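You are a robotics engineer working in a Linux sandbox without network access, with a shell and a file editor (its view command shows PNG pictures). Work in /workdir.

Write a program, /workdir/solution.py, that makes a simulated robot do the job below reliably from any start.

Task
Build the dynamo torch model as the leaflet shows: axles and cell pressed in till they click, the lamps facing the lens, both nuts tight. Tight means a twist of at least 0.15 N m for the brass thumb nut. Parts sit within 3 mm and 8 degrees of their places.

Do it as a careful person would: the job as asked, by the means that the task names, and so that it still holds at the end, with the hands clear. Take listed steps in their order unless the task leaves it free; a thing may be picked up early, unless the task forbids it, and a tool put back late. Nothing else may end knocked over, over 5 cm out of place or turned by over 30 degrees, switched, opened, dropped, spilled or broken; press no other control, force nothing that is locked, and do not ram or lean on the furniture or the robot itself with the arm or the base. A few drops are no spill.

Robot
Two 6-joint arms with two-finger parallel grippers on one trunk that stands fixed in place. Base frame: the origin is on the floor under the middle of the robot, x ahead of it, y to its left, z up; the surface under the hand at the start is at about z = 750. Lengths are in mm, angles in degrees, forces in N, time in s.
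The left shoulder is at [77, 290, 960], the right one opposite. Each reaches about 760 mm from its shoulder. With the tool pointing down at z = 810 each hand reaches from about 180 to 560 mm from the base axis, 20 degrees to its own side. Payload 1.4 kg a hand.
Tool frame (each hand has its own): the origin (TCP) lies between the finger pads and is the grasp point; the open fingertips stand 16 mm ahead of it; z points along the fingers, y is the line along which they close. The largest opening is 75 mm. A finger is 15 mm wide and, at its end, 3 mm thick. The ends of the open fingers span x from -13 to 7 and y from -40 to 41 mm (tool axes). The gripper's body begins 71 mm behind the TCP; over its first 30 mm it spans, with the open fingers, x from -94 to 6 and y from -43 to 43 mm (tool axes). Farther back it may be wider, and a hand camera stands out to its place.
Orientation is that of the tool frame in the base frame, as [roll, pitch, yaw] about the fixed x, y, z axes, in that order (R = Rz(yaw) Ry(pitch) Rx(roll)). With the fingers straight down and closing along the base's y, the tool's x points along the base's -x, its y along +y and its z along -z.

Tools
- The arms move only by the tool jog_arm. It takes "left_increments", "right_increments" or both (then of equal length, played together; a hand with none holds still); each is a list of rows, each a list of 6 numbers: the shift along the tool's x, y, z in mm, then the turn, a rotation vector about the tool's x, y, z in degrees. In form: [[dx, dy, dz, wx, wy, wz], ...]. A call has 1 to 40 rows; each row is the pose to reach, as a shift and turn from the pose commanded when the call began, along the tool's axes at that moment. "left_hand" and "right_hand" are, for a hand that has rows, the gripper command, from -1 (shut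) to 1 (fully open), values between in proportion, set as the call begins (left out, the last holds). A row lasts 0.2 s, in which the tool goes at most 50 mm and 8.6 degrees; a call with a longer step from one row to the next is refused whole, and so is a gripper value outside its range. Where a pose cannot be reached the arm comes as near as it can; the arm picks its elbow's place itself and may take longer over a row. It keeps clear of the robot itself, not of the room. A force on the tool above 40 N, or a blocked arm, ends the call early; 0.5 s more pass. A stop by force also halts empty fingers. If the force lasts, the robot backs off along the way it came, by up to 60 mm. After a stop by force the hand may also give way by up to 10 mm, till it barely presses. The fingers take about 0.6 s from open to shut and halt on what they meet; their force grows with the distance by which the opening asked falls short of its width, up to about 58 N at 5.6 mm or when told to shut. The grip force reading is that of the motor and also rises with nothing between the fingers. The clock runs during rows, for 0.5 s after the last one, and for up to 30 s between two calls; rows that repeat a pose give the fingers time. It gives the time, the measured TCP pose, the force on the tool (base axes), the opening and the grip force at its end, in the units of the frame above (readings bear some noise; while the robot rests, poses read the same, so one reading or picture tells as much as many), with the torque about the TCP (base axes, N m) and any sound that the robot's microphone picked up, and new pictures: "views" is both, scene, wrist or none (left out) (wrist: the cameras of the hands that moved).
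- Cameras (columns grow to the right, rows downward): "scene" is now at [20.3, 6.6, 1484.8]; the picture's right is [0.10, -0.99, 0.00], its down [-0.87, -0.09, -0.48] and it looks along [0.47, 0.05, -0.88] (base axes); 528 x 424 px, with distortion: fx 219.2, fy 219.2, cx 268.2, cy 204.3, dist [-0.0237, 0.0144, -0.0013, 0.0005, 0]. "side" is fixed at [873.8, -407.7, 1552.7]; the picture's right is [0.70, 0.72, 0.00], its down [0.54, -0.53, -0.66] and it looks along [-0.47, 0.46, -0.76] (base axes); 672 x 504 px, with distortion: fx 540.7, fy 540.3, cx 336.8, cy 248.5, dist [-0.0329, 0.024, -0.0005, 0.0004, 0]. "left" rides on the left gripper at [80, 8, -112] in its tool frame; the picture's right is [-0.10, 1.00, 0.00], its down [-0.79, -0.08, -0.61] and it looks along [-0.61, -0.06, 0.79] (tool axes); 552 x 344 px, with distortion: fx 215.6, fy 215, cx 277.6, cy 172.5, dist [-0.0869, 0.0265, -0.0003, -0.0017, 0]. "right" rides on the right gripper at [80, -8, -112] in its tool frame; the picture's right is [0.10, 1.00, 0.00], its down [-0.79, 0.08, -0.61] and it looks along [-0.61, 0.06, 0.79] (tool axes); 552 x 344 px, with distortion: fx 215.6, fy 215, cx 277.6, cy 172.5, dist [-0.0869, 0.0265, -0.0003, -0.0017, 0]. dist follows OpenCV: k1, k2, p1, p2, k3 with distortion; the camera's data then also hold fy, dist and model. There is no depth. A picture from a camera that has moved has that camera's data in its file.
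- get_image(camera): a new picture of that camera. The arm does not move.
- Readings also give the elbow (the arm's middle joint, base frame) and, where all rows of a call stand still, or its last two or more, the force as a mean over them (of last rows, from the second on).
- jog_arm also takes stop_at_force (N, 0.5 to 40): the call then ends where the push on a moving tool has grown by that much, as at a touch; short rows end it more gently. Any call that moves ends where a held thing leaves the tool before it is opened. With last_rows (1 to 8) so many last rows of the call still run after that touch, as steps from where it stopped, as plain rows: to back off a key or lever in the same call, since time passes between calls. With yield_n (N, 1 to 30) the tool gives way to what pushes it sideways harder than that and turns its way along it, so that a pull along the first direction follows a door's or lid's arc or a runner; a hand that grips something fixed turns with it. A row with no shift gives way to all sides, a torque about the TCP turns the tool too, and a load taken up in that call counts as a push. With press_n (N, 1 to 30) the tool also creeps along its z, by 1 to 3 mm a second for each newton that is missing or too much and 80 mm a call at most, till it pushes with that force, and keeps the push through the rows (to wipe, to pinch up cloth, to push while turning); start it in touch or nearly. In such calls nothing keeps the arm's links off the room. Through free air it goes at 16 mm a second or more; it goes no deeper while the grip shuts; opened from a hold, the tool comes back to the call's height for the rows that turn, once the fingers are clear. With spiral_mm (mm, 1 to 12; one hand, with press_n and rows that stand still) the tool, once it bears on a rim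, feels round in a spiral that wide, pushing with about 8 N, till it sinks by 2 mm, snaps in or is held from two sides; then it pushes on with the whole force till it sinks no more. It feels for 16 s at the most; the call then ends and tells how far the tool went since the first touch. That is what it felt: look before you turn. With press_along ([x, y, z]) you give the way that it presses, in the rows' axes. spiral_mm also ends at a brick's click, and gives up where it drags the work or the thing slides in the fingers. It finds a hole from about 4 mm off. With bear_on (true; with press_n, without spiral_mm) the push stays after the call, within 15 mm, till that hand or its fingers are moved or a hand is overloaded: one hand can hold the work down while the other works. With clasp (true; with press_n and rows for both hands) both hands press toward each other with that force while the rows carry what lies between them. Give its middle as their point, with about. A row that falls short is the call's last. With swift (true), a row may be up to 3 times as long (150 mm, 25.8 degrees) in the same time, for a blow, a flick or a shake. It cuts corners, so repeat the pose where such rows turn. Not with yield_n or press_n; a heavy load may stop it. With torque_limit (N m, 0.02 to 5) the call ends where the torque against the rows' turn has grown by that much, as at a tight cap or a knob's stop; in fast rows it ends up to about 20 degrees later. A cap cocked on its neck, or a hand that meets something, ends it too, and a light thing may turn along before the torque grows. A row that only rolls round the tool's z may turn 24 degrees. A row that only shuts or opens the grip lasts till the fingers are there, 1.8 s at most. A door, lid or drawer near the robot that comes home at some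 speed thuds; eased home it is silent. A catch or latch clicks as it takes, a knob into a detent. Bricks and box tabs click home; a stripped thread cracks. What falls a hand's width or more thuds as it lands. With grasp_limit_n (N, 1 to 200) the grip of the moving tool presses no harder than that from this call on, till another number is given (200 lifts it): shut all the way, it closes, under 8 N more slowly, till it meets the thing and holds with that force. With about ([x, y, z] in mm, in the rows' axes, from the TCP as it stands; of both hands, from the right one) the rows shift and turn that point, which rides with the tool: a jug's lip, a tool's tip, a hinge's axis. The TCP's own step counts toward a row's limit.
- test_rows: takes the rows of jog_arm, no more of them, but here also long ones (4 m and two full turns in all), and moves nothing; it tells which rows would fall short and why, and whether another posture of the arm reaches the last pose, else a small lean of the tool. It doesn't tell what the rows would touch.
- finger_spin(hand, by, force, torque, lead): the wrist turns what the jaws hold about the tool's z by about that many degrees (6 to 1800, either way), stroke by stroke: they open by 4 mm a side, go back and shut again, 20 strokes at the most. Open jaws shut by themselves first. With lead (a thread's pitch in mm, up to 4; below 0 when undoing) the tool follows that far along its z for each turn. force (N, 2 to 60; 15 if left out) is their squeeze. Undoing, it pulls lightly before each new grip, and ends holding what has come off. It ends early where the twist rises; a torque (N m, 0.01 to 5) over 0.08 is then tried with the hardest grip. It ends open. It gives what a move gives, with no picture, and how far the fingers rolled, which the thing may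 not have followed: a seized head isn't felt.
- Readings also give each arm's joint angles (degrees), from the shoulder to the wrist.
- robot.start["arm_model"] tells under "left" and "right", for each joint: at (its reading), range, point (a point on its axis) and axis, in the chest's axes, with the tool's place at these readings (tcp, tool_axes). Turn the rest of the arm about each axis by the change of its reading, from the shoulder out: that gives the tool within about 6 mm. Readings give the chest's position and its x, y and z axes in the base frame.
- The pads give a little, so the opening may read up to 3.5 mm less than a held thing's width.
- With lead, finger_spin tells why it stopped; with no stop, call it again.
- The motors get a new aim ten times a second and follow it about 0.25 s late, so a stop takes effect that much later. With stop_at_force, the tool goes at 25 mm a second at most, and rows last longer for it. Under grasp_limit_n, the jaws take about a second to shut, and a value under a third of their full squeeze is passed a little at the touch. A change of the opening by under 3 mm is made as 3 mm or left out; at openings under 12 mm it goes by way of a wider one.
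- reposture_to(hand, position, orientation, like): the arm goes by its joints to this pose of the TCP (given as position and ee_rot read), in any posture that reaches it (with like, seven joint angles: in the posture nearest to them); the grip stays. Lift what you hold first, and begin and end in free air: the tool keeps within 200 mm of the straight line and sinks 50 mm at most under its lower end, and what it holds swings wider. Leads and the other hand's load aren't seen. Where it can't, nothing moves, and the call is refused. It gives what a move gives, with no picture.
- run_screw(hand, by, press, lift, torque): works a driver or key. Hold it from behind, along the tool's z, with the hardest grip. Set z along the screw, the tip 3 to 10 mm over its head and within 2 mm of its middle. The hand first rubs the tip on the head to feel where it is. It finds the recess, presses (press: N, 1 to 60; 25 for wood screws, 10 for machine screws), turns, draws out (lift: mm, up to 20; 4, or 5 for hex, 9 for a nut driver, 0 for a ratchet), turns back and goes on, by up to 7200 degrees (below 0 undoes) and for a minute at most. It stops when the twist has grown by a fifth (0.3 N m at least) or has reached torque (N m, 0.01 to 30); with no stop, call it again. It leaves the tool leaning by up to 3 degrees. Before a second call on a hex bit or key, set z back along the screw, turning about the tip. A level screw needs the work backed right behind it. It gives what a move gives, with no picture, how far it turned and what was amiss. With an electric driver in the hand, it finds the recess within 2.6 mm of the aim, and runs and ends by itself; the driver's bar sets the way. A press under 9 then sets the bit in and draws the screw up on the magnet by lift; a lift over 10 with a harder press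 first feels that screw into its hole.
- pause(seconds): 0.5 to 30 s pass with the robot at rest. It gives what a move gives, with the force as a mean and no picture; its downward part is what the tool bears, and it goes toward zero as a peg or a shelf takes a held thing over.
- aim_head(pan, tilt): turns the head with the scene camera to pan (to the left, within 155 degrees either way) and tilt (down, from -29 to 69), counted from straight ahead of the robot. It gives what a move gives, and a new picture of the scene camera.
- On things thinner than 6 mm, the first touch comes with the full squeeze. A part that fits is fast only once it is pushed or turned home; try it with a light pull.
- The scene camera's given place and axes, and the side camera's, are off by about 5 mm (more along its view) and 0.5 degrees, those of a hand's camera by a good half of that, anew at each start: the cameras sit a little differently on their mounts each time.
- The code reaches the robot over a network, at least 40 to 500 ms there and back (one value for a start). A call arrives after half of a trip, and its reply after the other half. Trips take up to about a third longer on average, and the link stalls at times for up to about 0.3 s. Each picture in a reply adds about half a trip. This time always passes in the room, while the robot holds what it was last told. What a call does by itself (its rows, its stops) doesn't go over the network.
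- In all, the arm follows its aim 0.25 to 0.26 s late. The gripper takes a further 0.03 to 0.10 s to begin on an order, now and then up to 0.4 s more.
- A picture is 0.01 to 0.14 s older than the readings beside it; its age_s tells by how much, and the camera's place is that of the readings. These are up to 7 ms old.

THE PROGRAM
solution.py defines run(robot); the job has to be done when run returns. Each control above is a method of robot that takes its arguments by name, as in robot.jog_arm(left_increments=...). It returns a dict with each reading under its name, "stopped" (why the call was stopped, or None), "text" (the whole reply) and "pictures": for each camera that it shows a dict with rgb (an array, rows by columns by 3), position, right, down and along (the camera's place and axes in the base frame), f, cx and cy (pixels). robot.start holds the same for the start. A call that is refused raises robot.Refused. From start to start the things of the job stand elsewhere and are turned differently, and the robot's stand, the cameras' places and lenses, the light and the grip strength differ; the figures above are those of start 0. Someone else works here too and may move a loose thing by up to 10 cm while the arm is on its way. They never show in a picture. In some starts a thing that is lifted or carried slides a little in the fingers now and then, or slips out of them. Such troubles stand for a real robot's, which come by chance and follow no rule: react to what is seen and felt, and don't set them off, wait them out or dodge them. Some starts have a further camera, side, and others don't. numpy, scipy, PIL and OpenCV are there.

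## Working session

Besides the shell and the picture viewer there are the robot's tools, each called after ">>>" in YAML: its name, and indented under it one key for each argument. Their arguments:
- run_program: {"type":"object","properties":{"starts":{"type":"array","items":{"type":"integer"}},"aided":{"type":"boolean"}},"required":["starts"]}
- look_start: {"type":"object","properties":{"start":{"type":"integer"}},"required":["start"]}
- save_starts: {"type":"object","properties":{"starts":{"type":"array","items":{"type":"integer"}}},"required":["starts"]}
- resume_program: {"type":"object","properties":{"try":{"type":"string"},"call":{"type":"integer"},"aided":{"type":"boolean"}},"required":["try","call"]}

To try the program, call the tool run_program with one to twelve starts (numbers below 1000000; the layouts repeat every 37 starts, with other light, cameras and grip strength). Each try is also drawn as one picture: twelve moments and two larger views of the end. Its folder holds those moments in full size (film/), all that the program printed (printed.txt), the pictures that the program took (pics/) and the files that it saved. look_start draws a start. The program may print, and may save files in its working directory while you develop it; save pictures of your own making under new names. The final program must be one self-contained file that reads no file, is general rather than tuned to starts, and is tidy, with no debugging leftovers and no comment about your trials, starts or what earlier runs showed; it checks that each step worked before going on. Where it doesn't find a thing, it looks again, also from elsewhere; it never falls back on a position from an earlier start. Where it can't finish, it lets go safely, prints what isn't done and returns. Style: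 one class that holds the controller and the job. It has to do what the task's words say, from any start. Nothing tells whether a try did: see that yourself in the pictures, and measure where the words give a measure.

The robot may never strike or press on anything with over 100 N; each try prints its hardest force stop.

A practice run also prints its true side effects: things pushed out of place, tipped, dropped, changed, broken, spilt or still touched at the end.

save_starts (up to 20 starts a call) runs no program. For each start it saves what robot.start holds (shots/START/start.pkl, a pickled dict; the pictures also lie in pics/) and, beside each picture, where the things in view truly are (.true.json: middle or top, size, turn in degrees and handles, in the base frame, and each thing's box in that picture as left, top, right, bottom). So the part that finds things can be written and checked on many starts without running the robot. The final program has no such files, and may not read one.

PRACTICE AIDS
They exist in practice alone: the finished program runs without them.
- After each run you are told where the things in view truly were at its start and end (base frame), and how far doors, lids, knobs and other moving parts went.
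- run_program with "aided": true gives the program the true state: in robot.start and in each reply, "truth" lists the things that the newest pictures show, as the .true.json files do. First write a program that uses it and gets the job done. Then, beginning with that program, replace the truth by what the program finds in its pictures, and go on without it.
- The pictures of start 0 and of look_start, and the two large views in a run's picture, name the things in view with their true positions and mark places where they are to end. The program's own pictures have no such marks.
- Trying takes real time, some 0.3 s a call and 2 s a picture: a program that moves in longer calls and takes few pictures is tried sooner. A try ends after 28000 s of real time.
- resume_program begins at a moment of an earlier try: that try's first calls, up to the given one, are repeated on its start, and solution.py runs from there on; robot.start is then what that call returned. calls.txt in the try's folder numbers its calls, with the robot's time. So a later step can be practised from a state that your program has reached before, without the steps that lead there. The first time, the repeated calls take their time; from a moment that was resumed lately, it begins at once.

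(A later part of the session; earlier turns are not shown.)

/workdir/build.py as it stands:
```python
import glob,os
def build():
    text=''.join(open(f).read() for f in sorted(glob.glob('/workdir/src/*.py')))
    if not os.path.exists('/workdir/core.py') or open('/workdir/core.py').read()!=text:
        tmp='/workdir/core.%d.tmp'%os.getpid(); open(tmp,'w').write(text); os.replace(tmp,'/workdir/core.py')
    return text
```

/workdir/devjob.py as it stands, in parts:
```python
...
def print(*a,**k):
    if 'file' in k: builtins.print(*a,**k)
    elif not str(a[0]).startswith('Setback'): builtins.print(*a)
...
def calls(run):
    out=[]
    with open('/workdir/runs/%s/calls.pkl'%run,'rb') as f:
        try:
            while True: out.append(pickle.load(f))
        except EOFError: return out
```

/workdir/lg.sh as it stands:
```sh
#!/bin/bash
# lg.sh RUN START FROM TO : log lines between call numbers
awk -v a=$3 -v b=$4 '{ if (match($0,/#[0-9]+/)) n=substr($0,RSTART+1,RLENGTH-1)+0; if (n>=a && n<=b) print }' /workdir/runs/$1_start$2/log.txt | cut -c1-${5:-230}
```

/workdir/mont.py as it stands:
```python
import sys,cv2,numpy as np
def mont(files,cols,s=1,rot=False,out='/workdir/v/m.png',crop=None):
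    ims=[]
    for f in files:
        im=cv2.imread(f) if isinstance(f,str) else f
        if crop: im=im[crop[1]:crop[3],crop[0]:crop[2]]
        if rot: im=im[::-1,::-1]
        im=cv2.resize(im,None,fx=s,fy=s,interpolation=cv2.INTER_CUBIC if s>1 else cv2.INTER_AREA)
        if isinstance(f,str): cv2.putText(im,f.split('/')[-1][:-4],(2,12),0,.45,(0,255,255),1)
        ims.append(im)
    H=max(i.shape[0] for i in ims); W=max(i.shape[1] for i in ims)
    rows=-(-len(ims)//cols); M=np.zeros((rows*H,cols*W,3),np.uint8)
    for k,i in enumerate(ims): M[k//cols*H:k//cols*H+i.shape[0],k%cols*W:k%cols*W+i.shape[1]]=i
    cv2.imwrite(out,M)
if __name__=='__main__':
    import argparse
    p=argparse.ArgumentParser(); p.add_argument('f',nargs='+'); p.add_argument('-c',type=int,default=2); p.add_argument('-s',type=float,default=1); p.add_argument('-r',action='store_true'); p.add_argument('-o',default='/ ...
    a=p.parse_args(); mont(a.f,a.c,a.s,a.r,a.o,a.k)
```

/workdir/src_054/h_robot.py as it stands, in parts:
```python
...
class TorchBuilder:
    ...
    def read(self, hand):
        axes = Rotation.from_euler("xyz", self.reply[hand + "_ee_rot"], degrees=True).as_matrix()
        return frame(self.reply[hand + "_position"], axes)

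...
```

```bash
cd /workdir && for s in runs/054_start*; do echo "$s: $(grep -o "(row [0-9]*: [a-z' 0-9]*" $s/log.txt | sed 's/(row [0-9]*: //' | sort | uniq -c | tr '\n' ';')"; done; echo; grep -n "STEP 17" runs/054_start115/log.txt | head; awk '/STEP 17/{f=1} f' runs/054_start115/log.txt | head -32 | cut -c1-210
```

```text
runs/054_start111: 
runs/054_start115:    7668 the arm would meet the robot's body;
runs/054_start116: 
runs/054_start118:       1 the arm would meet the robot's body;
runs/054_start119: 
runs/054_start121: 
runs/054_start124: 
runs/054_start128:      26 the arm would meet the other arm;
runs/054_start133: 
runs/054_start134: 
runs/054_start140:      10 the arm would meet the robot's body;
runs/054_start147: 

251:22:22 #900 t1339 cpu163 STEP 17 nut try 0
22:22 #900 t1339 cpu163 STEP 17 nut try 0
   #907 inspected nut m0.59 [ 288. -251.  762.] t61 
#907 PLAN nut right RELAY1 (direct -0.1) merit 4.9 w24 pitch 4 -> 38 tcp [ 6.  0. 21.] from [ 395. -349.  754.] to [336.  36. 760.] cpu 0.9
   #910 sight m0.58 [ 1.1  0.9  0.   0.  -0.  -0. ] []
   #914 closed 23.2 50.2
   #917 grip 0.35 n35 [-0.  -0.5 -0.   0.  -0.  -0. ] slid 0.71 [ 2.1  0.4 -2.1  0.  -9.1  0. ]
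   #920 jog_arm t1377 {} | right hand out of reach, approached as far as the arm can: row 1 (row 1: the arm would meet the robot's body; short by 3.0 mm and 1.0 degrees)
   #921 jog_arm t1377 {} | right hand out of reach, approached as far as the arm can: row 1 (row 1: the arm would meet the robot's body; short by 3.0 mm and 1.0 degrees)
   #922 jog_arm t1378 {} | right hand out of reach, approached as far as the arm can: row 1 (row 1: the arm would meet the robot's body; short by 3.0 mm and 1.0 degrees)
   #923 jog_arm t1379 {} | right hand out of reach, approached as far as the arm can: row 1 (row 1: the arm would meet the robot's body; short by 3.0 mm and 1.0 degrees)
   #924 jog_arm t1380 {} | right hand out of reach, approached as far as the arm can: row 1 (row 1: the arm would meet the robot's body; short by 3.0 mm and 1.0 degrees)
   #925 jog_arm t1381 {} | right hand out of reach, approached as far as the arm can: row 2 (row 2: the arm would meet the robot's body; short by 6.0 mm and 1.0 degrees)
   #926 jog_arm t1382 {} | right hand out of reach, approached as far as the arm can: row 1 (row 1: the arm would meet the robot's body; short by 3.0 mm and 1.0 degrees)
   #927 jog_arm t1382 {} | right hand out of reach, approached as far as the arm can: row 1 (row 1: the arm would meet the robot's body; short by 3.0 mm and 1.0 degrees)
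   #928 jog_arm t1383 {} | right hand out of reach, approached as far as the arm can: row 1 (row 1: the arm would meet the robot's body; short by 3.0 mm and 1.0 degrees)
   #929 jog_arm t1384 {} | right hand out of reach, approached as far as the arm can: row 2 (row 2: the arm would meet the robot's body; short by 6.0 mm and 1.0 degrees)
   #930 jog_arm t1385 {} | right hand out of reach, approached as far as the arm can: row 1 (row 1: the arm would meet the robot's body; short by 3.0 mm and 1.0 degrees)
   #931 jog_arm t1386 {} | right hand out of reach, approached as far as the arm can: row 1 (row 1: the arm would meet the robot's body; short by 3.0 mm and 1.0 degrees)
   #932 jog_arm t1387 {} | right hand out of reach, approached as far as the arm can: row 2 (row 2: the arm would meet the robot's body; short by 7.0 mm and 1.0 degrees)
   #933 jog_arm t1388 {} | right hand out of reach, approached as far as the arm can: row 1 (row 1: the arm would meet the robot's body; short by 3.0 mm and 1.0 degrees)
   #934 jog_arm t1389 {} | right hand out of reach, approached as far as the arm can: row 2 (row 2: the arm would meet the robot's body; short by 6.0 mm and 1.0 degrees)
   #935 jog_arm t1390 {} | right hand out of reach, approached as far as the arm can: row 2 (row 2: the arm would meet the robot's body; short by 6.0 mm and 1.0 degrees)
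   #936 jog_arm t1390 {} | right hand out of reach, approached as far as the arm can: row 1 (row 1: the arm would meet the robot's body; short by 3.0 mm and 1.0 degrees)
   #937 jog_arm t1391 {} | right hand out of reach, approached as far as the arm can: row 1 (row 1: the arm would meet the robot's body; short by 3.0 mm and 1.0 degrees)
   #938 jog_arm t1392 {} | right hand out of reach, approached as far as the arm can: row 1 (row 1: the arm would meet the robot's body; short by 4.0 mm and 1.0 degrees)
   #939 jog_arm t1393 {} | right hand out of reach, approached as far as the arm can: row 1 (row 1: the arm would meet the robot's body; short by 4.0 mm and 1.0 degrees)
   #940 jog_arm t1394 {} | right hand out of reach, approached as far as the arm can: row 1 (row 1: the arm would meet the robot's body; short by 3.0 mm and 1.0 degrees)
   #941 jog_arm t1394 {} | right hand out of reach, approached as far as the arm can: row 1 (row 1: the arm would meet the robot's body; short by 3.0 mm and 1.0 degrees)
   #942 jog_arm t1395 {} | right hand out of reach, approached as far as the arm can: row 1 (row 1: the arm would meet the robot's body; short by 3.0 mm and 1.0 degrees)
   #943 jog_arm t1396 {} | right hand out of reach, approached as far as the arm can: row 2 (row 2: the arm would meet the robot's body; short by 6.0 mm and 1.0 degrees)
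   #944 jog_arm t1397 {} | right hand out of reach, approached as far as the arm can: row 1 (row 1: the arm would meet the robot's body; short by 3.0 mm and 1.0 degrees)
   #945 jog_arm t1398 {} | right hand out of reach, approached as far as the arm can: row 2 (row 2: the arm would meet the robot's body; short by 6.0 mm and 1.0 degrees)
```

```bash
cd /workdir && cat src/b_arm.py src/f_space.py
```

```text
# ---------------------------------------------------------------- arm kinematics

DOWN = np.diag([-1.0, 1.0, -1.0])
MOVING_JOINTS = [0, 1, 3, 4, 5, 6]
SQUARE_POSTURE = np.array([0.0, 0.0, 90.0, 90.0, 90.0, 0.0])


def spin(axis, angles):
    """Rotation matrices about one unit axis for an array of angles."""
    angles = np.radians(np.asarray(angles, float))[..., None, None]
    cross = np.cross(np.eye(3), axis)
    return np.eye(3) + np.sin(angles) * cross + (1 - np.cos(angles)) * (cross @ cross)


def frames(places, axes):
    poses = np.zeros(np.broadcast_shapes(places.shape[:-1], axes.shape[:-2]) + (4, 4))
    poses[..., :3, :3], poses[..., :3, 3], poses[..., 3, 3] = axes, places, 1
    return poses


def forward(chain, angles):
    """The tool's pose at these joint angles, with each joint's point and axis."""
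    moved, points, axes = np.eye(4), [], []
    for k, (point, axis) in enumerate(zip(chain.points, chain.axes)):
        about = spin(axis, angles[..., k] - chain.angles[k])
        moved = moved @ frames(point - about @ point, about)
        points.append(moved[..., :3, :3] @ point + moved[..., :3, 3])
        axes.append(moved[..., :3, :3] @ axis)
    return moved @ chain.tool, np.stack(points, -2), np.stack(axes, -2)


def make_chain(start, hand):
    """An arm's joints in the base frame, brought to the square posture, with the lengths that its inverse needs."""
    model, chest = start["arm_model"][hand], np.array(start["chest position"], float)
    at, limits, points, axes = (np.array(model[key], float)[MOVING_JOINTS] for key in ("at", "range", "point", "axis"))
    given = Record(angles=at, points=points + chest, axes=unit(axes),
                   tool=frame(chest + model["tcp"], Rotation.from_matrix(np.array(model["tool_axes"]).T).as_matrix()))
    tool, points, axes = forward(given, SQUARE_POSTURE)
    points[:, 1], points[2, 0] = points[0, 1], points[1, 0]
    wrist = np.array([points[3, 0], points[0, 1], points[4, 2]])
    points[5] = wrist
    limits[2, 0] = heading((points[3] - points[2])[::2]) + 10
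    return Record(angles=SQUARE_POSTURE, points=points, axes=np.round(axes), limits=limits,
                  tool=frame((tool[0, 3], points[0, 1], tool[2, 3]), DOWN),
                  wrist=(wrist - tool[:3, 3]) * (-1, 0, -1))


def backward(chain, poses):
    """The joint angles for tool poses; a pose out of reach gives angles beyond the limits."""
    base, shoulder, elbow, bend = chain.points[:4]
    wrist = poses[..., :3, :3] @ chain.wrist + poses[..., :3, 3] - base
    swing = np.degrees(np.arctan2(wrist[..., 1], wrist[..., 0]))
    m = spin(Z, -swing) @ poses[..., :3, :3] @ DOWN
    pitch = np.arctan2(m[..., 0, 2], m[..., 2, 2])
    drop = bend[2] - chain.points[5, 2]
    out = length(wrist[..., :2]) + base[0] - shoulder[0] + drop * np.sin(pitch)
    up = wrist[..., 2] + base[2] - shoulder[2] + drop * np.cos(pitch)
    upper, fore = length(elbow - shoulder), length(bend - elbow)
    cosine = (out ** 2 + up ** 2 - upper ** 2 - fore ** 2) / (2 * upper * fore)
    fold = np.arccos(np.clip(cosine, -1, 1))
    lift = np.arctan2(out, up) - np.arctan2(fore * np.sin(fold), upper + fore * np.cos(fold))
    kink = np.arctan2(bend[2] - elbow[2], bend[0] - elbow[0])
    return np.stack([swing * chain.axes[0, 2], np.degrees(lift), np.degrees(fold + kink),
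                     np.degrees(pitch - lift - fold - kink) + 180,
                     90 - np.degrees(np.arcsin(np.clip(m[..., 1, 2], -1, 1))) * chain.axes[4, 0],
                     np.degrees(np.arctan2(m[..., 1, 0], m[..., 1, 1])) * chain.axes[5, 2]], -1)


# An arm's errors: its joints' zeros, their give under the arm's weight, the camera's mount, the arm's foot, the
# shift that makes up for the zeros in the trimmed posture (it fades as the arm stretches) and the first joint's play.
ZEROS, GIVE, MOUNT, FOOT = (slice(k, k + 6) for k in range(0, 24, 6))
TRIM, FADE, PLAY = slice(24, 27), 27, 28
USUAL_ERRORS = np.array([0, 0, .4, 0, 0, 0, 0, .05, -.02, .26, .26, 0] + [0] * 12 + [0, 0, -0.9, 27, 0.08])
ERROR_SPREAD = np.array([1, 1, 1, 3, 3, 3, .01, .04, .08, .25, .3, .01, 3, 3, 3, .3, .3, .3,
                         10, 10, 5, .4, .5, .6, 1.7, 1.7, 1.7, 3, .04])
TRIMMED_POSTURE = np.array([0.0, 32.0, 124.0, 24.0, 90.0, 0.0])
LINK_MASSES = np.array([0.8, 1.0, 0.4, 0.8])
LINKS_CARRIED = np.arange(6)[:, None] <= np.array([1, 2, 3, 5])


def sag(chain, errors, angles):
    """By how much the links' angles differ from the motors'."""
    tool, points, axes = forward(chain, angles)
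    middles = np.stack([points[..., 1:3, :].mean(-2), points[..., 2:4, :].mean(-2), points[..., 4, :],
                        tool[..., :3, :] @ (-30, 0, -80, 1)], -2)
    moment = ((middles[..., None, :, :] - points[..., None, :]) * (LINKS_CARRIED * LINK_MASSES)[..., None]).sum(-2)
    return errors[ZEROS] + errors[GIVE] * (np.cross(moment, -0.00981 * Z) * axes).sum(-1)


def trim(chain, errors, angles=None):
    """The shift of the tool that comes on top of the joints' errors."""
    tools = forward(chain, TRIMMED_POSTURE + np.outer((0, 1), sag(chain, errors, TRIMMED_POSTURE)))[0]
    shift = tools[0, :3, 3] - tools[1, :3, 3] + errors[TRIM]
    if angles is None:
        return shift
    shoulder, elbow, wrist = np.moveaxis(forward(chain, angles)[1][..., 1:4, :], -2, 0)
    fold = length(np.cross(unit(elbow - shoulder), unit(wrist - elbow)))
    return shift * np.minimum(1, errors[FADE] * fold / (np.abs(unit(wrist - shoulder) @ shift) + 1e-6))[..., None]


def shifted(poses, shift):
    return frames(poses[..., :3, 3] + shift, poses[..., :3, :3])


def foot_of(errors):
    return nudge(np.eye(4), errors[FOOT], np.array([350.0, 0.0, 780.0]))


def true_tool(chain, errors, angles, slack=0.0):
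    """Where the tool truly is at these motor angles; slack is the side (-1 to 1) that the first motor pushed last."""
    links = angles + sag(chain, errors, angles) - np.multiply.outer(slack * errors[PLAY], np.eye(6)[0])
    return foot_of(errors) @ shifted(forward(chain, links)[0], trim(chain, errors, angles))


def motor_angles(chain, errors, poses):
    """The motor angles that truly bring the tool to the poses."""
    poses, shift = inverse(foot_of(errors)) @ poses, trim(chain, errors)
    for _ in range(6):
        links = backward(chain, shifted(poses, -shift))
        angles = links - sag(chain, errors, links - errors[ZEROS])
        shift, before = trim(chain, errors, angles), shift
        if np.abs(shift - before).max() < 0.05:
            break
    return angles


def joint_room(chain, errors, poses):
    """By how many degrees the poses stay within the joints' limits, both as they are and as they are read."""
    poses = inverse(foot_of(errors)) @ poses
    angles = np.stack([backward(chain, poses), backward(chain, shifted(poses, -trim(chain, errors))) - errors[ZEROS]])
    return np.minimum(angles - chain.limits[:, 0], chain.limits[:, 1] - angles).min((0, -1))


def sighting_misses(chain, errors, mount, sightings):
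    """How far each sighting of a landmark puts it from its place."""
    angles, slack, seen, places = (np.array([vars(s)[key] for s in sightings])
                                   for key in ("angles", "slack", "seen", "place"))
    implied = true_tool(chain, errors, angles, slack) @ nudge(mount, errors[MOUNT]) @ seen
    return np.c_[implied[:, :3, 3] - places[:, :3, 3], turn_of(places[:, :3, :3].swapaxes(1, 2) @ implied[:, :3, :3])]


def fit_errors(chain, errors, mount, sightings):
    """The arm's errors that best explain its camera's sightings of landmarks."""
    def residuals(scaled):
        misses = sighting_misses(chain, USUAL_ERRORS + scaled * ERROR_SPREAD, mount, sightings)
        misses = (misses / [0.5, 0.5, 0.4, 0.4, 0.15, 0.12]).ravel()
        return np.r_[misses / (1 + (misses / 3) ** 2) ** 0.25, scaled]

    return USUAL_ERRORS + least_squares(residuals, (errors - USUAL_ERRORS) / ERROR_SPREAD, max_nfev=20).x * ERROR_SPREAD


# ---------------------------------------------------------------- the hand and the room that it needs

FINGERTIP = 16.0
FINGER_FACE = np.array([(7, 16), (-6, 16), (-25, -3), (-54, -33), (-95, -49), (-95, -70), (7, -70)], float)
MAP_CORNER, MAP_SIZE = np.array([0.0, -800.0]), (900, 1600)
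TIGHT, ROOMY = (1.5, 3, 8, 38), (4, 8, 16, 48)


def finger_points(face, opening, swept=0.0):
    """Points on the sides of both fingers over (x, z) points of their face, and of their pads once they have shut."""
    thick = np.clip(0.168 * (7 - face[:, 0]) + 0.36 * (FINGERTIP - face[:, 1]) - 2.5, 3, 28)
    return np.array([np.c_[face[:, 0], side * (opening / 2 + 0 * thick + out), face[:, 1]]
                     for side in (-1, 1) for out in (0, thick, -swept / 2)[:2 + bool(swept)]])


def face_samples(spacing, z0, z1):
    """Points that cover a band of a finger's face."""
    points = []
    for z in np.linspace(z0, z1, int(np.ceil((z1 - z0) / spacing)) + 1):
        far = np.interp(z, FINGER_FACE[5:0:-1, 1], FINGER_FACE[5:0:-1, 0])
        points += [(x, z) for x in np.linspace(far, 7, int(np.ceil((7 - far) / spacing)) + 1)]
    return np.array(points)


def box_points(*spans, spacing):
    """Points that cover the surface of a box."""
    axes = [np.linspace(low, high, int(np.ceil((high - low) / spacing)) + 1) for low, high in spans]
    points = np.stack(np.meshgrid(*axes), -1).reshape(-1, 3)
    return points[(points[:, :, None] == np.array(spans)).any((1, 2))]


TIP_SAMPLES, FINGER_SAMPLES = face_samples(6.5, -4, FINGERTIP), face_samples(11, -49, -10)
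BODY_POINTS = np.vstack([box_points((-94, 6), (-43, 43), (-101, -71), spacing=30),
                         box_points((68, 92), (-20, 20), (-124, -100), spacing=24),
                         np.linspace((60, 0, -120), (0, 0, -140), 5)])


def hand_points(opening, load=(), swept=0.0):
    """Points of the hand in the tool's frame, grouped by the margin that they need: tips, fingers and load, body."""
    return [finger_points(TIP_SAMPLES, opening, swept).reshape(-1, 3),
            np.vstack([finger_points(FINGER_SAMPLES, opening, swept).reshape(-1, 3), np.reshape(load, (-1, 3))]),
            np.vstack([BODY_POINTS, finger_points(FINGER_FACE[-2:], opening).reshape(-1, 3)])]


def hand_mask(view, tool, opening):
    """The pixels of a wrist picture that the hand covers."""
    mask = np.zeros(view.rgb.shape[:2], np.uint8)
    fingers = finger_points(np.delete(FINGER_FACE, 4, 0) * (1, 1), opening).reshape(2, -1, 3)
    palm = box_points((-94, 10), (-50, 50), (-80, -62), spacing=15)
    for points in (*fingers, palm):
        cv2.fillConvexPoly(mask, cv2.convexHull(np.round(project(view, carry(tool, points))).astype(np.int32)), 1)
    return cv2.dilate(mask, np.ones((5, 5), np.uint8)) > 0


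def corners_of(solid, pose):
    return carry(pose, np.vstack([np.c_[solid.start, np.full(len(solid.start), z)]
                                  for z in (solid.low[2], solid.high[2])]))


def height_map(solids):
    """The height of what stands on each square millimetre, in tenths of a millimetre."""
    heights = np.full(MAP_SIZE[::-1], 10 * TABLE_TOP, np.int16)
    for corners, solid, pose in sorted(((corners_of(*s), *s) for s in solids), key=lambda item: item[0][:, 2].max()):
        flat_points = np.round((corners[:, :2] - MAP_CORNER) * 8).astype(np.int32)
        if abs(pose[2, 2]) > 0.99:
            loops = np.split(flat_points[:len(solid.start)], solid.breaks)
        else:
            loops = [cv2.convexHull(flat_points)]
        cv2.fillPoly(heights, loops, int(10 * corners[:, 2].max()), shift=3)
    return {0: heights}


def height_at(maps, points, margin=0):
    """The greatest height within a margin of each point."""
    if margin not in maps:
        size = 2 * int(margin) + 1
        brush = cv2.getStructuringElement(cv2.MORPH_ELLIPSE if margin < 20 else cv2.MORPH_RECT, (size, size))
        maps[margin] = cv2.dilate(maps[0], brush)
    u = np.clip((points[..., 0] - (MAP_CORNER[0] - 0.5)).astype(np.int32), 0, MAP_SIZE[0] - 1)
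    v = np.clip((points[..., 1] - (MAP_CORNER[1] - 0.5)).astype(np.int32), 0, MAP_SIZE[1] - 1)
    return maps[margin][v, u] * np.float32(0.1)


def clearance(maps, chain, poses, groups, margins):
    """How far the hand and wrist stay above everything at each pose, less their margins."""
    least = np.full(len(poses), np.inf)
    joints = forward(chain, backward(chain, poses))[1]
    wrist = np.stack([joints[:, 3], joints[:, 5], joints[:, 5] + 1.5 * (joints[:, 4] - joints[:, 5]),
                      poses[:, :3] @ (-44, 0, -120, 1)], 1)
    for group, margin, lift in zip(groups, margins, TIGHT):
        alive = np.flatnonzero(least > -10)
        for batch in np.array_split(alive, 1 + len(alive) // 1500):
            local = np.c_[group, np.ones(len(group))].astype(np.float32)
            points = local @ poses[batch, :3].transpose(0, 2, 1).astype(np.float32)
            heights = height_at(maps, points, margin)
            beneath = (heights > STAND.high[2] - 8) & (points[..., 2] < STAND.low[2] - 15)
            heights[beneath] = height_at(maps, points[beneath] + OVERHANG * X, margin)
            least[batch] = np.minimum(least[batch], (points[..., 2] - heights).min(1) - lift)
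    return np.minimum(least, (wrist[..., 2] - height_at(maps, wrist, margins[3])).min(1) - TIGHT[3])
```

```bash
cd /workdir && grep -n "COLUMNS\|^STAND\|OVERHANG" src/*.py | cut -c1-220; cat > t120.py <<'E'
import os; os.environ['OPENBLAS_NUM_THREADS']='1'
exec(open('/workdir/devjob.py').read())
import re
np.set_printoptions(suppress=True,precision=1,linewidth=200)
for d in sorted(glob.glob('runs/04[467]_start*')+glob.glob('runs/05[04]_start*')):
    if not os.path.exists(d+'/calls.pkl'): continue
    C=calls(d[5:]); last=-99
    for i,(n,k,a,o) in enumerate(C):
        if "robot's body" in o['text'] or 'other arm' in o['text'] or 'itself' in o['text']:
            hand='left' if 'left_increments' in a else 'right'
            if n-last>12 : builtins.print(d[5:],n,hand,o[hand+'_position'],o[hand+'_ee_rot'],o[hand+'_joint angles'],re.search(r'\(row.*?\)',o['text']).group(0)[-75:])
            last=n
E
python t120.py | cut -c1-260
```

```text
src/d_models.py:58:STAND = block(-200, 166, -435, 435, 805, 866, "black", spacing=50)
src/d_models.py:59:OVERHANG = 12.0
src/d_models.py:60:COLUMNS = [disc(radius, 866, 1500, "black", at=(x, y)) for radius, x, y in ((78, 60, -300), (95, 0, 0), (78, 60, 300))]
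src/f_space.py:99:            heights[beneath] = height_at(maps, points[beneath] + OVERHANG * X, margin)
src/h_robot.py:79:        solids = self.solids(without) + self.furniture() + placed(COLUMNS, np.eye(4))
047_start56 674 right [242.5, -373.7, 796.2] [177.6, -36.6, 73.2] [-55.6, 28.9, 0.0, 135.4, 38.7, 60.6, 45.8] ow 2: the arm would meet the robot's body; short by 4.0 mm and 0.0 degrees)
054_start115 920 right [307.4, 67.6, 797.2] [-175.3, -43.2, -32.3] [74.9, 59.5, 0.0, 76.0, 54.1, 132.6, -70.9] ow 1: the arm would meet the robot's body; short by 3.0 mm and 1.0 degrees)
054_start118 914 left [187.6, -239.4, 826.1] [-175.0, -25.1, -140.4] [66.1, 57.7, 0.0, 62.4, 47.5, 67.5, 109.3] w 32: the arm would meet the robot's body; short by 3.0 mm and 0.0 degrees)
054_start128 346 right [431.3, 8.3, 880.4] [-179.7, 22.7, -136.5] [39.6, 38.1, 0.0, 76.9, 42.4, 88.8, -3.6] row 22: the arm would meet the other arm; short by 19.0 mm and 2.0 degrees)
054_start140 1478 left [171.8, -192.1, 783.5] [-177.7, -8.5, -177.1] [69.6, 68.7, 0.0, 44.4, 67.4, 81.2, 72.6] ow 3: the arm would meet the robot's body; short by 4.0 mm and 0.0 degrees)
```

```bash
cd /workdir && cat > t121.py <<'E'
import os; os.environ['OPENBLAS_NUM_THREADS']='1'
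exec(open('/workdir/devjob.py').read())
np.set_printoptions(suppress=True,precision=1,linewidth=200)
run,a0,a1=sys.argv[1],int(sys.argv[2]),int(sys.argv[3])
for n,k,a,o in calls(run):
    if a0<=n<=a1:
        hand='left' if 'left_increments' in a else 'right' if 'right_increments' in a else None
        if hand: builtins.print(n,hand[0],len(a[hand+'_increments']),np.array(a[hand+'_increments'][-1]),a.get(hand+'_hand',''),o[hand+'_position'],np.delete(o[hand+'_joint angles'],2),o[hand+'_wrist_force'],o[hand+'_gripper_width'],o['stopped'] or '')
        else: builtins.print(n,k)
E
python t121.py 054_start124 1310 1320 | cut -c1-200; echo;  python t121.py 054_start128 243 266 | cut -c1-200
```

```text
1310 r 2 [-1.2 -1.   3.1  0.5 -0.5  0.2]  [401.9, 85.8, 878.9] [47.3 64.1 28.8 74.4 88.   6.3] [-2.7, -2.1, 2.1] 23.3 
1311 r 2 [ 4.6 -1.   7.4  0.3  1.3 -0. ]  [402.4, 85.1, 878.5] [47.1 64.1 28.9 74.3 88.   6.4] [-1.8, -2.2, 4.4] 23.3 
1312 r 2 [ 4.5 -1.   7.4  0.3  1.3 -0. ]  [401.7, 85.5, 878.0] [47.3 64.1 29.  74.2 88.2  6.4] [-2.1, -1.1, 7.1] 23.3 
1313 r 18 [ -7.8   5.1 -29.4  -1.8  -2.4  -0.3]  [401.2, 84.6, 880.4] [47.1 64.9 26.8 76.  87.6  6.3] [1.0, -0.2, 0.7] 23.3 
1314 r 7 [ 0.9 -4.5  6.3  0.6 -0.8  0.2]  [400.4, 81.5, 879.8] [46.9 61.9 32.9 72.7 87.5  6.2] [0.6, 1.3, 2.8] 23.3 
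1315 r 2 [ 4.4 -1.1  7.3  0.3  1.3 -0. ]  [400.0, 81.6, 878.8] [47.  61.9 33.1 72.6 87.5  6.2] [-0.6, -1.3, 3.1] 23.3 
1316 r 9 [16.  -3.6  7.3  0.5 -0.7  0.1]  [397.9, 78.4, 878.1] [47.  53.1 50.1 60.9 87.8  6.3] [0.3, 0.7, 6.0] 23.3 
1317 r 6 [24.9 -1.4  5.8  0.6  1.7  0. ]  [394.6, 77.0, 877.3] [47.1 47.5 60.7 52.5 87.9  6.5] [2.6, 1.8, 9.1] 23.3 
1318 r 8 [49.8 -4.6  7.5  0.8  4.  -0.1]  [341.4, 16.6, 824.6] [47.4 44.1 78.5 51.6 89.3  6.4] [1.2, 0.8, -0.8] 23.3 
1319 r 10 [ -68.7 -164.3 -107.2   -5.9   -6.5  -47.9]  [511.1, -62.7, 936.5] [ 28.5  58.4  26.4  83.9  79.2 -59.9] [-0.9, 0.2, -1.7] 23.3 
1320 r 8 [136.6  56.3  99.4   1.3   1.8  24.1]  [438.1, -180.2, 808.3] [ 18.   37.7  93.4  44.   80.1 -46.9] [0.9, 0.8, -1.4] 23.3 

243 r 2 [-13.6   9.2  15.8  -2.4  -2.8  -0.9]  [425.7, 129.2, 836.2] [  59.1   63.8   46.4   60.5  109.1 -107.8] [-0.2, 0.2, 9.0] 6.6 
244 r 2 [-12.9   8.9  16.   -2.3  -2.7  -0.8]  [424.8, 129.0, 835.0] [  59.2   63.9   46.3   60.7  108.9 -107.7] [0.8, 1.8, 12.4] 6.6 
245 r 2 [-12.    8.7  16.2  -2.3  -2.7  -0.6]  [424.2, 129.0, 833.8] [  59.2   64.3   45.8   61.2  108.8 -107.6] [0.2, 0.5, 16.1] 6.6 
246 r 2 [-11.3   8.5  16.3  -2.2  -2.6  -0.6]  [423.2, 129.2, 832.0] [  59.2   64.6   45.4   61.5  108.6 -107.8] [-0.4, 0.0, 18.0] 6.6 
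247 r 2 [-10.4   8.4  16.4  -2.1  -2.5  -0.4]  [422.0, 128.2, 829.2] [  59.3   64.4   46.2   61.1  108.5 -107.5] [-1.1, 0.7, 22.7] 6.6 
248 r 2 [-9.7  7.8 16.5 -2.1 -2.5 -0.4]  [421.4, 128.4, 828.0] [  59.3   64.2   47.    60.4  108.4 -107.8] [-0.9, 1.5, 26.0] 6.6 
249 r 2 [-9.   7.8 16.5 -2.1 -2.4 -0.2]  [419.8, 127.8, 821.6] [  59.4   65.1   46.5   60.8  108.2 -107.6] [0.3, -0.2, 27.8] 6.6 
250 r 9 [  59.8  -32.9 -175.8   17.4   19.6    4.2]  [420.8, 127.0, 830.7] [  59.    64.5   45.2   62.6  107.2 -107.7] [1.0, -1.6, -6.9] 6.8 
251 r 3 [ 10.1  -2.5 -19.3   0.6   2.4   0.3]  [416.8, 128.3, 836.1] [  59.4   65.3   42.2   65.9  107.2 -107.7] [3.9, 2.4, -7.3] 6.8 
252 r 3 [-19.6   3.3  31.6  -1.3  -3.7  -0.7]  [417.5, 128.4, 831.0] [  59.3   65.3   43.5   64.4  107.  -107.9] [0.8, 1.0, -1.0] 6.8 
253 r 5 [  9.5   0.4 -28.5  -0.    0.   -0. ]  [413.5, 126.4, 834.0] [  59.    66.    40.4   68.3  105.1 -108.1] [0.6, -0.9, -8.8] 6.8 
254 r 4 [-12.8   2.3  29.6  -0.7  -2.3  -0.4]  [413.7, 128.2, 831.0] [  59.1   66.2   40.8   67.4  105.  -108.3] [0.8, 1.2, 2.0] 6.8 
255 r 4 [  7.4   0.4 -25.2  -0.    0.   -0. ]  [411.6, 127.8, 832.7] [  58.8   67.7   36.8   71.   103.5 -108.5] [1.1, 0.6, -8.1] 6.8 
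256 r 3 [-9.8 -1.3 25.8 -0.3 -1.7 -0.4]  [412.0, 128.8, 831.3] [  58.8   67.3   38.    69.7  103.5 -108.6] [0.1, -1.2, -0.3] 6.8 
257 r 3 [  2.8   0.3 -10.9  -0.    0.   -0. ]  [413.4, 128.1, 832.2] [  58.6   68.3   35.7   71.5  103.4 -108.6] [2.0, 3.3, -2.0] 6.8 
258 r 33 [-123.2    3.6  -29.4   45.3    6.9 -148. ]  [288.4, 153.7, 842.4] [52.1 55.2 61.  59.9 69.8 90.4] [-0.5, 1.0, 0.8] 6.8 
259 get_image
260 r 2 [-2.4 -1.2  5.5 -0.1  0.3  0.2]  [287.6, 151.2, 833.8] [51.9 55.2 63.1 58.  69.4 90.6] [0.7, -0.1, -0.6] 6.8 
261 r 2 [-1.8  0.6  5.7 -0.2  0.1 -0. ]  [288.8, 152.6, 831.7] [51.8 55.3 63.4 57.  69.4 90.6] [-0.8, -0.3, 0.3] 6.8 
262 r 2 [-1.6 -0.7  5.8  0.1  0.1  0. ]  [288.8, 153.1, 828.0] [51.9 55.6 63.8 56.2 69.3 90.7] [0.7, -0.4, 2.7] 6.8 
263 r 2 [-1.9 -1.   5.7  0.3  0.   0. ]  [287.8, 153.6, 827.5] [51.7 55.9 63.6 56.2 68.4 90.4] [-0.6, -1.5, -0.1] 6.8 
264 r 2 [-2.6 -0.8  5.3  0.1 -0.6  0.1]  [287.1, 154.3, 827.3] [51.8 55.8 63.9 56.  68.3 90.8] [0.9, 0.0, 5.6] 6.8 
265 r 2 [-5.4 -4.4  6.7  1.  -1.1  0.4]  [287.5, 153.6, 826.7] [51.6 55.5 64.8 55.2 67.9 90.9] [1.0, -1.6, 6.3] 6.8 
266 r 3 [ 10.3   6.5 -20.7  -2.    2.7  -0.3]  [287.2, 153.3, 828.2] [51.6 55.4 64.7 55.4 67.7 91. ] [-0.3, -0.5, 2.4] 6.8 
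```

```bash
cd /workdir && ./lg.sh 054 140 520 575 220 | head -40; ls runs/054_start140/dbg | awk -F_ '$1>=535 && $1<=580' | head -20
```

```text
   #532 inspected lever m1.04 [261. 318. 766.] t0 flat
#532 PLAN lever left SEAT merit 5.3 w14 pitch 0 -> 0 tcp [-31. -11.  22.] from [252. 266. 761.] to [331. 133. 786.] cpu 0.1
   #535 sight m0.68 [ 0.3 -0.2  0.  -0.   0.  -0. ] [([262.0, 314.0, 765.0], 0)]
   #538 closed 12.8 58.1
   #540 jog_arm t1074 {} | stopped in row 7 (left hand): the held thing left the tool; the commanded pose is now the measured one
#540 SETBACK the lever slipped out of the fingers
22:09 #543 t1078 cpu186 STEP 5 lever try 1
found lever [0.62, 0.26, 0.23, 0.13, 0.1, 0.09] m0.62 [310. 228. 798.] t33 
   #562 inspected lever m0.88 [310. 228. 798.] t38 
#562 STOCK missing []
   #568 inspected lever m0.84 [310. 228. 798.] t38 
#568 PLAN lever left SEAT merit -inf w14 pitch 142 -> 180 tcp [-18.  -6. -14.] from [307. 176. 785.] to [331. 133. 786.] cpu 0.1
#568 SETBACK no way to move the lever
22:10 #571 t1132 cpu201 STEP 5 lever try 2
0535_sight_lever.jpg
0562_insp0_lever.jpg
0562_insp1_lever.jpg
0562_insp2_lever.jpg
0568_insp0_lever.jpg
0568_insp1_lever.jpg
0568_insp2_lever.jpg
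0577_insp0_lever.jpg
0577_insp1_lever.jpg
0577_insp2_lever.jpg
```

```bash
cd /workdir && python mont.py runs/054_start140/dbg/0562_insp*_lever.jpg runs/054_start140/dbg/0568_insp*_lever.jpg -c 3 -s 1.5 && cat src/g_plan.py
```

```text
# ---------------------------------------------------------------- planning grips

HANDS = ("left", "right")
SPINS = frames(np.zeros(3), spin(Z, np.arange(0, 360, 15)))
JAW_ROOM, RELEASE_ROOM = 10.0, 8.0


def spaced(low, high, spacing):
    return np.linspace(low, high, 1 + int(np.ceil((high - low) / spacing)))


def inside_finger(points, margin):
    """Which points of the tool's frame lie within the outline of a finger's face."""
    far = np.interp(points[..., 2], FINGER_FACE[5:0:-1, 1], FINGER_FACE[5:0:-1, 0])
    return (points[..., 2] < FINGERTIP + margin) & (points[..., 0] < 7 + margin) & (points[..., 0] > far - 1.4 * margin)


def grips_of(kind):
    """All sound ways to pinch a kind of part: the tool's poses in its frame, with their widths and merits."""
    if kind.grips is None:
        found = [grips_on(kind, hold, side, pitch) for hold in kind.holds for side in (0, 180)[:2 - kind.round]
                 for pitch in np.arange(-180, 180, 7.5)]
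        kind.grips = Record(**{key: np.concatenate([vars(f)[key] for f in found]) for key in vars(found[0])})
    return kind.grips


def grips_on(kind, hold, side, pitch):
    def inner(low, high, spacing):
        inset = min(0.3 * (high - low), 5)
        return spaced(low + inset, high - inset, spacing)

    roll, x, z, depth = (values.ravel() for values in np.meshgrid(
        (0, -6, 6, -12, 12) if kind is COVER else 0, inner(*hold.across, 15), inner(*hold.heights, 8), (-1, 1, 3, 5.5, 9)))
    axes = turn(Z * side) @ spin(Y, pitch) @ spin(X, roll) @ DOWN
    poses = frames(np.c_[x, 0 * x, z] + axes[:, :, 2] * (depth - FINGERTIP)[:, None], axes)
    face = np.stack(np.meshgrid(spaced(*hold.across, 2), 0, spaced(*hold.heights, 1)), -1).reshape(-1, 3)
    face = face[::1 + len(face) // 300]
    local = (face - poses[:, None, :3, 3]) @ axes
    patch = (np.abs(local[..., 0]) < 6.5) & (local[..., 2] < FINGERTIP - 1) & (local[..., 2] > -12)
    count = np.maximum(patch.sum(1), 1)
    middle = patch @ face / count[:, None]
    extent = np.sqrt(12 * (patch * length(face - middle[:, None]) ** 2).sum(1) / count)
    arm = length((middle - carry(inverse(hold.pose), kind.middle * (not kind.bore)))[:, :2])
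    poses = hold.pose @ poses
    local = (kind.points - poses[:, None, :3, 3]) @ poses[:, :3, :3]
    aside = np.abs(local[..., 1]) - hold.width / 2
    clash = (inside_finger(local, 1.5) & (aside > 1.5) & (aside < 22 + JAW_ROOM)) | (local[..., 2] < -55)
    keep = (extent > 3.5) & ~clash.any(1)
    merit = hold.merit + np.minimum(extent, 16) / 10 + np.minimum(depth, 5) / 15 - arm / 60 - np.abs(roll) / 12
    return Record(poses=poses[keep], widths=np.full(keep.sum(), hold.width), merits=merit[keep])


def variants_of(kind, pose):
    """All poses that look the same as this one."""
    poses = pose @ np.array(kind.twins)
    if kind.round:
        level = heading(pose[2, :2]) if abs(pose[2, 2]) < 0.99 else 0.0
        poses = (pose @ flat(0, 0, 0, level) @ SPINS[:, None] @ np.array(kind.twins)).reshape(-1, 4, 4)
    return poses


def rate_grips(arm, maps, kind, variants, lift, seating, daring):
    """The merit of each grip on each variant of a part's pose; -inf where it is out of reach or has no room.

    For seating, the hand should be more upright and opens less; daring is how many millimetres of its margin may be
    given up.
    """
    grips, (care, spare) = grips_of(kind), (2.2, RELEASE_ROOM) if seating else (1.0, JAW_ROOM)
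    downward = -variants[:, 2, :3] @ grips.poses[:, :3, 2].T
    slanted = np.abs(variants[:, 2, :3] @ grips.poses[:, :3, 1].T)
    which, grip = np.nonzero((downward > 0.2) & (slanted < 0.26))
    tools = variants[which] @ grips.poses[grip]
    room = joint_room(arm.chain, arm.errors, tools)
    room[room > 2] = np.minimum(room[room > 2], joint_room(arm.chain, arm.errors, shifted(tools[room > 2], lift * Z)))
    clear = np.full(len(tools), -np.inf)
    for width in np.unique(grips.widths):
        chosen = (room > 2) & (grips.widths[grip] == width)
        if chosen.any():
            hand = hand_points(width + spare, swept=spare)
            clear[chosen] = clearance(maps, arm.chain, tools[chosen], hand, TIGHT) + daring
    pitch = np.degrees(np.arccos(np.clip(downward[which, grip], -1, 1)))
    grazing = np.clip(0.75 - tools[:, 2, :3] @ unit(arm.mount[:3, 3]), 0, 0.6)
    merit = (np.minimum(room, 16) / 10 + np.minimum(clear, 4) / 6 - care * (pitch / 50) ** 2 - 3 * slanted[which, grip]
             - 2 * grazing)
    merits = np.full(downward.shape, -np.inf)
    merits[which, grip] = np.where(clear > 0, merit, -np.inf)
    return merits


def link(kind, start, end):
    """The best single move of a part between two rated poses: its hand, its grip and the poses that go with them."""
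    merits = start.merits + grips_of(kind).merits + end.merits
    best = np.unravel_index(merits.argmax(), merits.shape)
    return Record(merit=merits[best], hand=HANDS[best[0]], index=best[1], start=start.variants[start.choices[best]],
                  end=end.variants[end.choices[best]])


def risk(merit):
    return 1.3 + np.exp((3.7 - merit) / 1.5)


def safest_way(kind, start, rests, seat, direct):
    """The least total risk from a start to a seat, and the resting places on the way; direct is the merit of none."""
    table = np.array([stop.merits.ravel() for stop in (start, *rests, seat)], np.float32)
    risks = risk(np.array([(table + row + np.tile(grips_of(kind).merits, 2)).max(1) for row in table]))
    risks[0, -1] = risks[-1, 0] = risk(direct)
    totals, before = dijkstra(np.minimum(risks, 1e6), indices=0, return_predecessors=True)
    way, stop = [], before[-1]
    while stop > 0:
        way, stop = [rests[stop - 1]] + way, before[stop]
    return totals[-1], way


def longest_run(flags):
    """The first index and the length of the longest run of true values round a ring."""
    edges = np.flatnonzero(np.diff(np.r_[0, flags, flags, 0].astype(int)))
    firsts, counts = np.r_[edges[::2], 0], np.r_[edges[1::2] - edges[::2], 0]
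    return firsts[counts.argmax()], counts.max()
```

View /workdir/v/m.png

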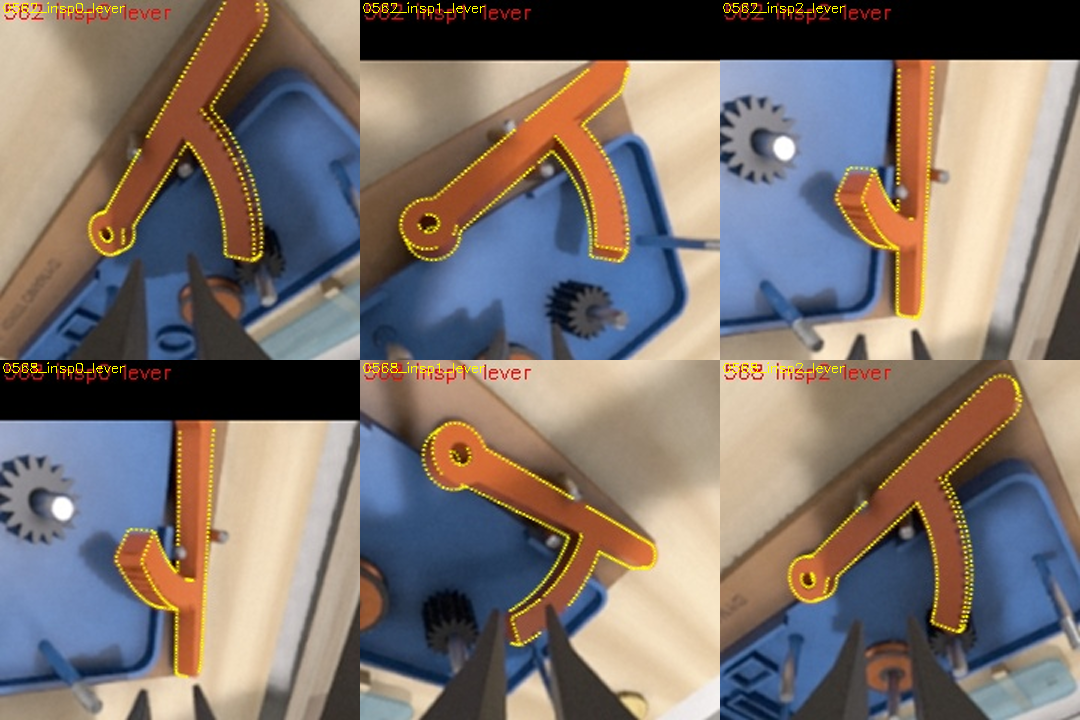

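```bash
cd /workdir && cat replay.py; cat devrun.py | head -50; ls runs/054_start124/st | tail -5
```

```text
import os; os.environ['OPENBLAS_NUM_THREADS']='1'
exec(open('/workdir/devjob.py').read())
import json
from mont import mont
def LOG(*a): builtins.print(*a,flush=True)
def state_before(run,n,cls=None):
    A=sorted(glob.glob(f'/workdir/runs/{run}/st/s*.pkl')); f=([A[0]]+[f for f in A if int(f[-8:-4])<=n])[-1]
    b=load(cls or B,f); b.robot=Record(n=n); return b
def view_at(b,run,n,opening=None):
    calls=[int(l.split()[0]) for l in open(f'/workdir/runs/{run}/calls.txt') if 'get_image' in l]
    F=sorted([f for f in glob.glob(f'/workdir/runs/{run}/pics/*.json') if f.endswith(('left.json','right.json')) and not os.path.basename(f).startswith('000')],key=lambda f:int(os.path.basename(f).split('_')[0]))
    f=F[calls.index(n)]; hand=f.split('_')[-1][:-5]; d=json.load(open(f)); d['rgb']=cv2.imread(f[:-5]+'.png')[...,::-1]
    read=make_view(d).pose@inverse(b.arms[hand].mount)
    b.reply={**b.reply,hand+'_position':read[:3,3],hand+'_ee_rot':Rotation.from_matrix(read[:3,:3]).as_euler('xyz',degrees=True)}
    if opening is not None: b.reply[hand+'_gripper_width']=opening
    b.robot.get_image=lambda camera:{'pictures':{hand:d}}
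    return hand,b.look(hand)
"""dev harness: runs src/*.py with logging"""
import glob,pickle,time,os,sys,traceback
import numpy as np,cv2
cv2.setNumThreads(1)
np.set_printoptions(precision=2,suppress=True,linewidth=170)
exec(open('/workdir/build.py').read()); exec(compile(build(),'/workdir/core.py','exec'))
def slim(v):
    d=dict(vars(v)); d['rgb']=np.clip(d['rgb'],0,255).astype(np.uint8); d['hidden']=None if d['hidden'] is None else np.packbits(d['hidden'],axis=1); return d
def fat(d):
    v=Record(**d); v.gain=d.get('gain',np.ones(3,np.float32)); v.hidden=None if v.hidden is None else np.unpackbits(v.hidden,axis=1)[:,:v.rgb.shape[1]]>0; return v
KINDS={k.name:k for k in SEARCH_ORDER}
class _P(pickle.Pickler):
    def persistent_id(s,o):
        if isinstance(o,Record) and 'lookalikes' in vars(o): return o.name
class _U(pickle.Unpickler):
    def persistent_load(s,n): return KINDS[n]
def dump(b,name,**extra):
    d={k:v for k,v in vars(b).items() if k not in('robot','maps','sky','reply','log','note','send','views')}
    d['reply']={k:v for k,v in b.reply.items() if k!='pictures'}; d['fmt']=2
    d.update(extra)
    with open(name,'wb') as f: _P(f).dump(d)
def load(cls,name,robot=None):
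    d=_U(open(name,'rb')).load(); b=cls.__new__(cls); vars(b).update(d); b.robot=robot
    if robot is not None: b.reply=robot.start
    if d.get('fmt')!=2:
        b.steps=[make_step(*e) for e in LEAFLET]
        base=dict(certain=True,last=None,way=None,width=0.,checked=True,level=True,failures=0)
        b.parts=[Record(**{**base,**p,'kind':KINDS[p['kind']],'step':None if p['step'] is None else b.steps[p['step']]}) for p in d['parts']]
        b.arms={h:Record(**{**a,'part':None if a['part'] is None else b.parts[a['part']]}) for h,a in d['arms'].items()}
        b.clicked,b.case_lost,b.setbacks,b.dice=False,False,0,np.random.default_rng(0)
        for a in b.arms.values(): vars(a).setdefault('strain',np.zeros(6))
        for p in b.parts:
            if p.step is not None: p.step.part=p; p.step.done=True
    else:
        for s,e in zip(b.steps,LEAFLET):
            for k,v in vars(make_step(*e)).items():
                if k not in('part','done'): setattr(s,k,v)
    for a in b.arms.values(): vars(a).setdefault('lead',np.zeros(6)); vars(a).setdefault('idle',np.zeros(6))
    for p in b.parts: vars(p).setdefault('certain',True); vars(p).setdefault('inspected',False); vars(p).setdefault('stations',[])
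    if 'views' in d: b.views=[fat(v) for v in d['views']]
    b.map_room(); return b
def LOG(*a):
    with open('log.txt','a') as f: print(*a,file=f)
def desc(k,f): return 'm%.2f %s t%.0f %s%s'%(f.merit,carry(f.pose,k.middle).round(),np.degrees(np.arccos(np.clip(f.pose[2,2],-1,1))),'flat' if getattr(f,'level',0) else '','' if not np.isfinite(getattr(f,'lead',np.inf)) else ' lead %.1f'%f.lead)
s1290.pkl
s1318.pkl
s1339.pkl
v0124.pkl
v0759.pkl
```

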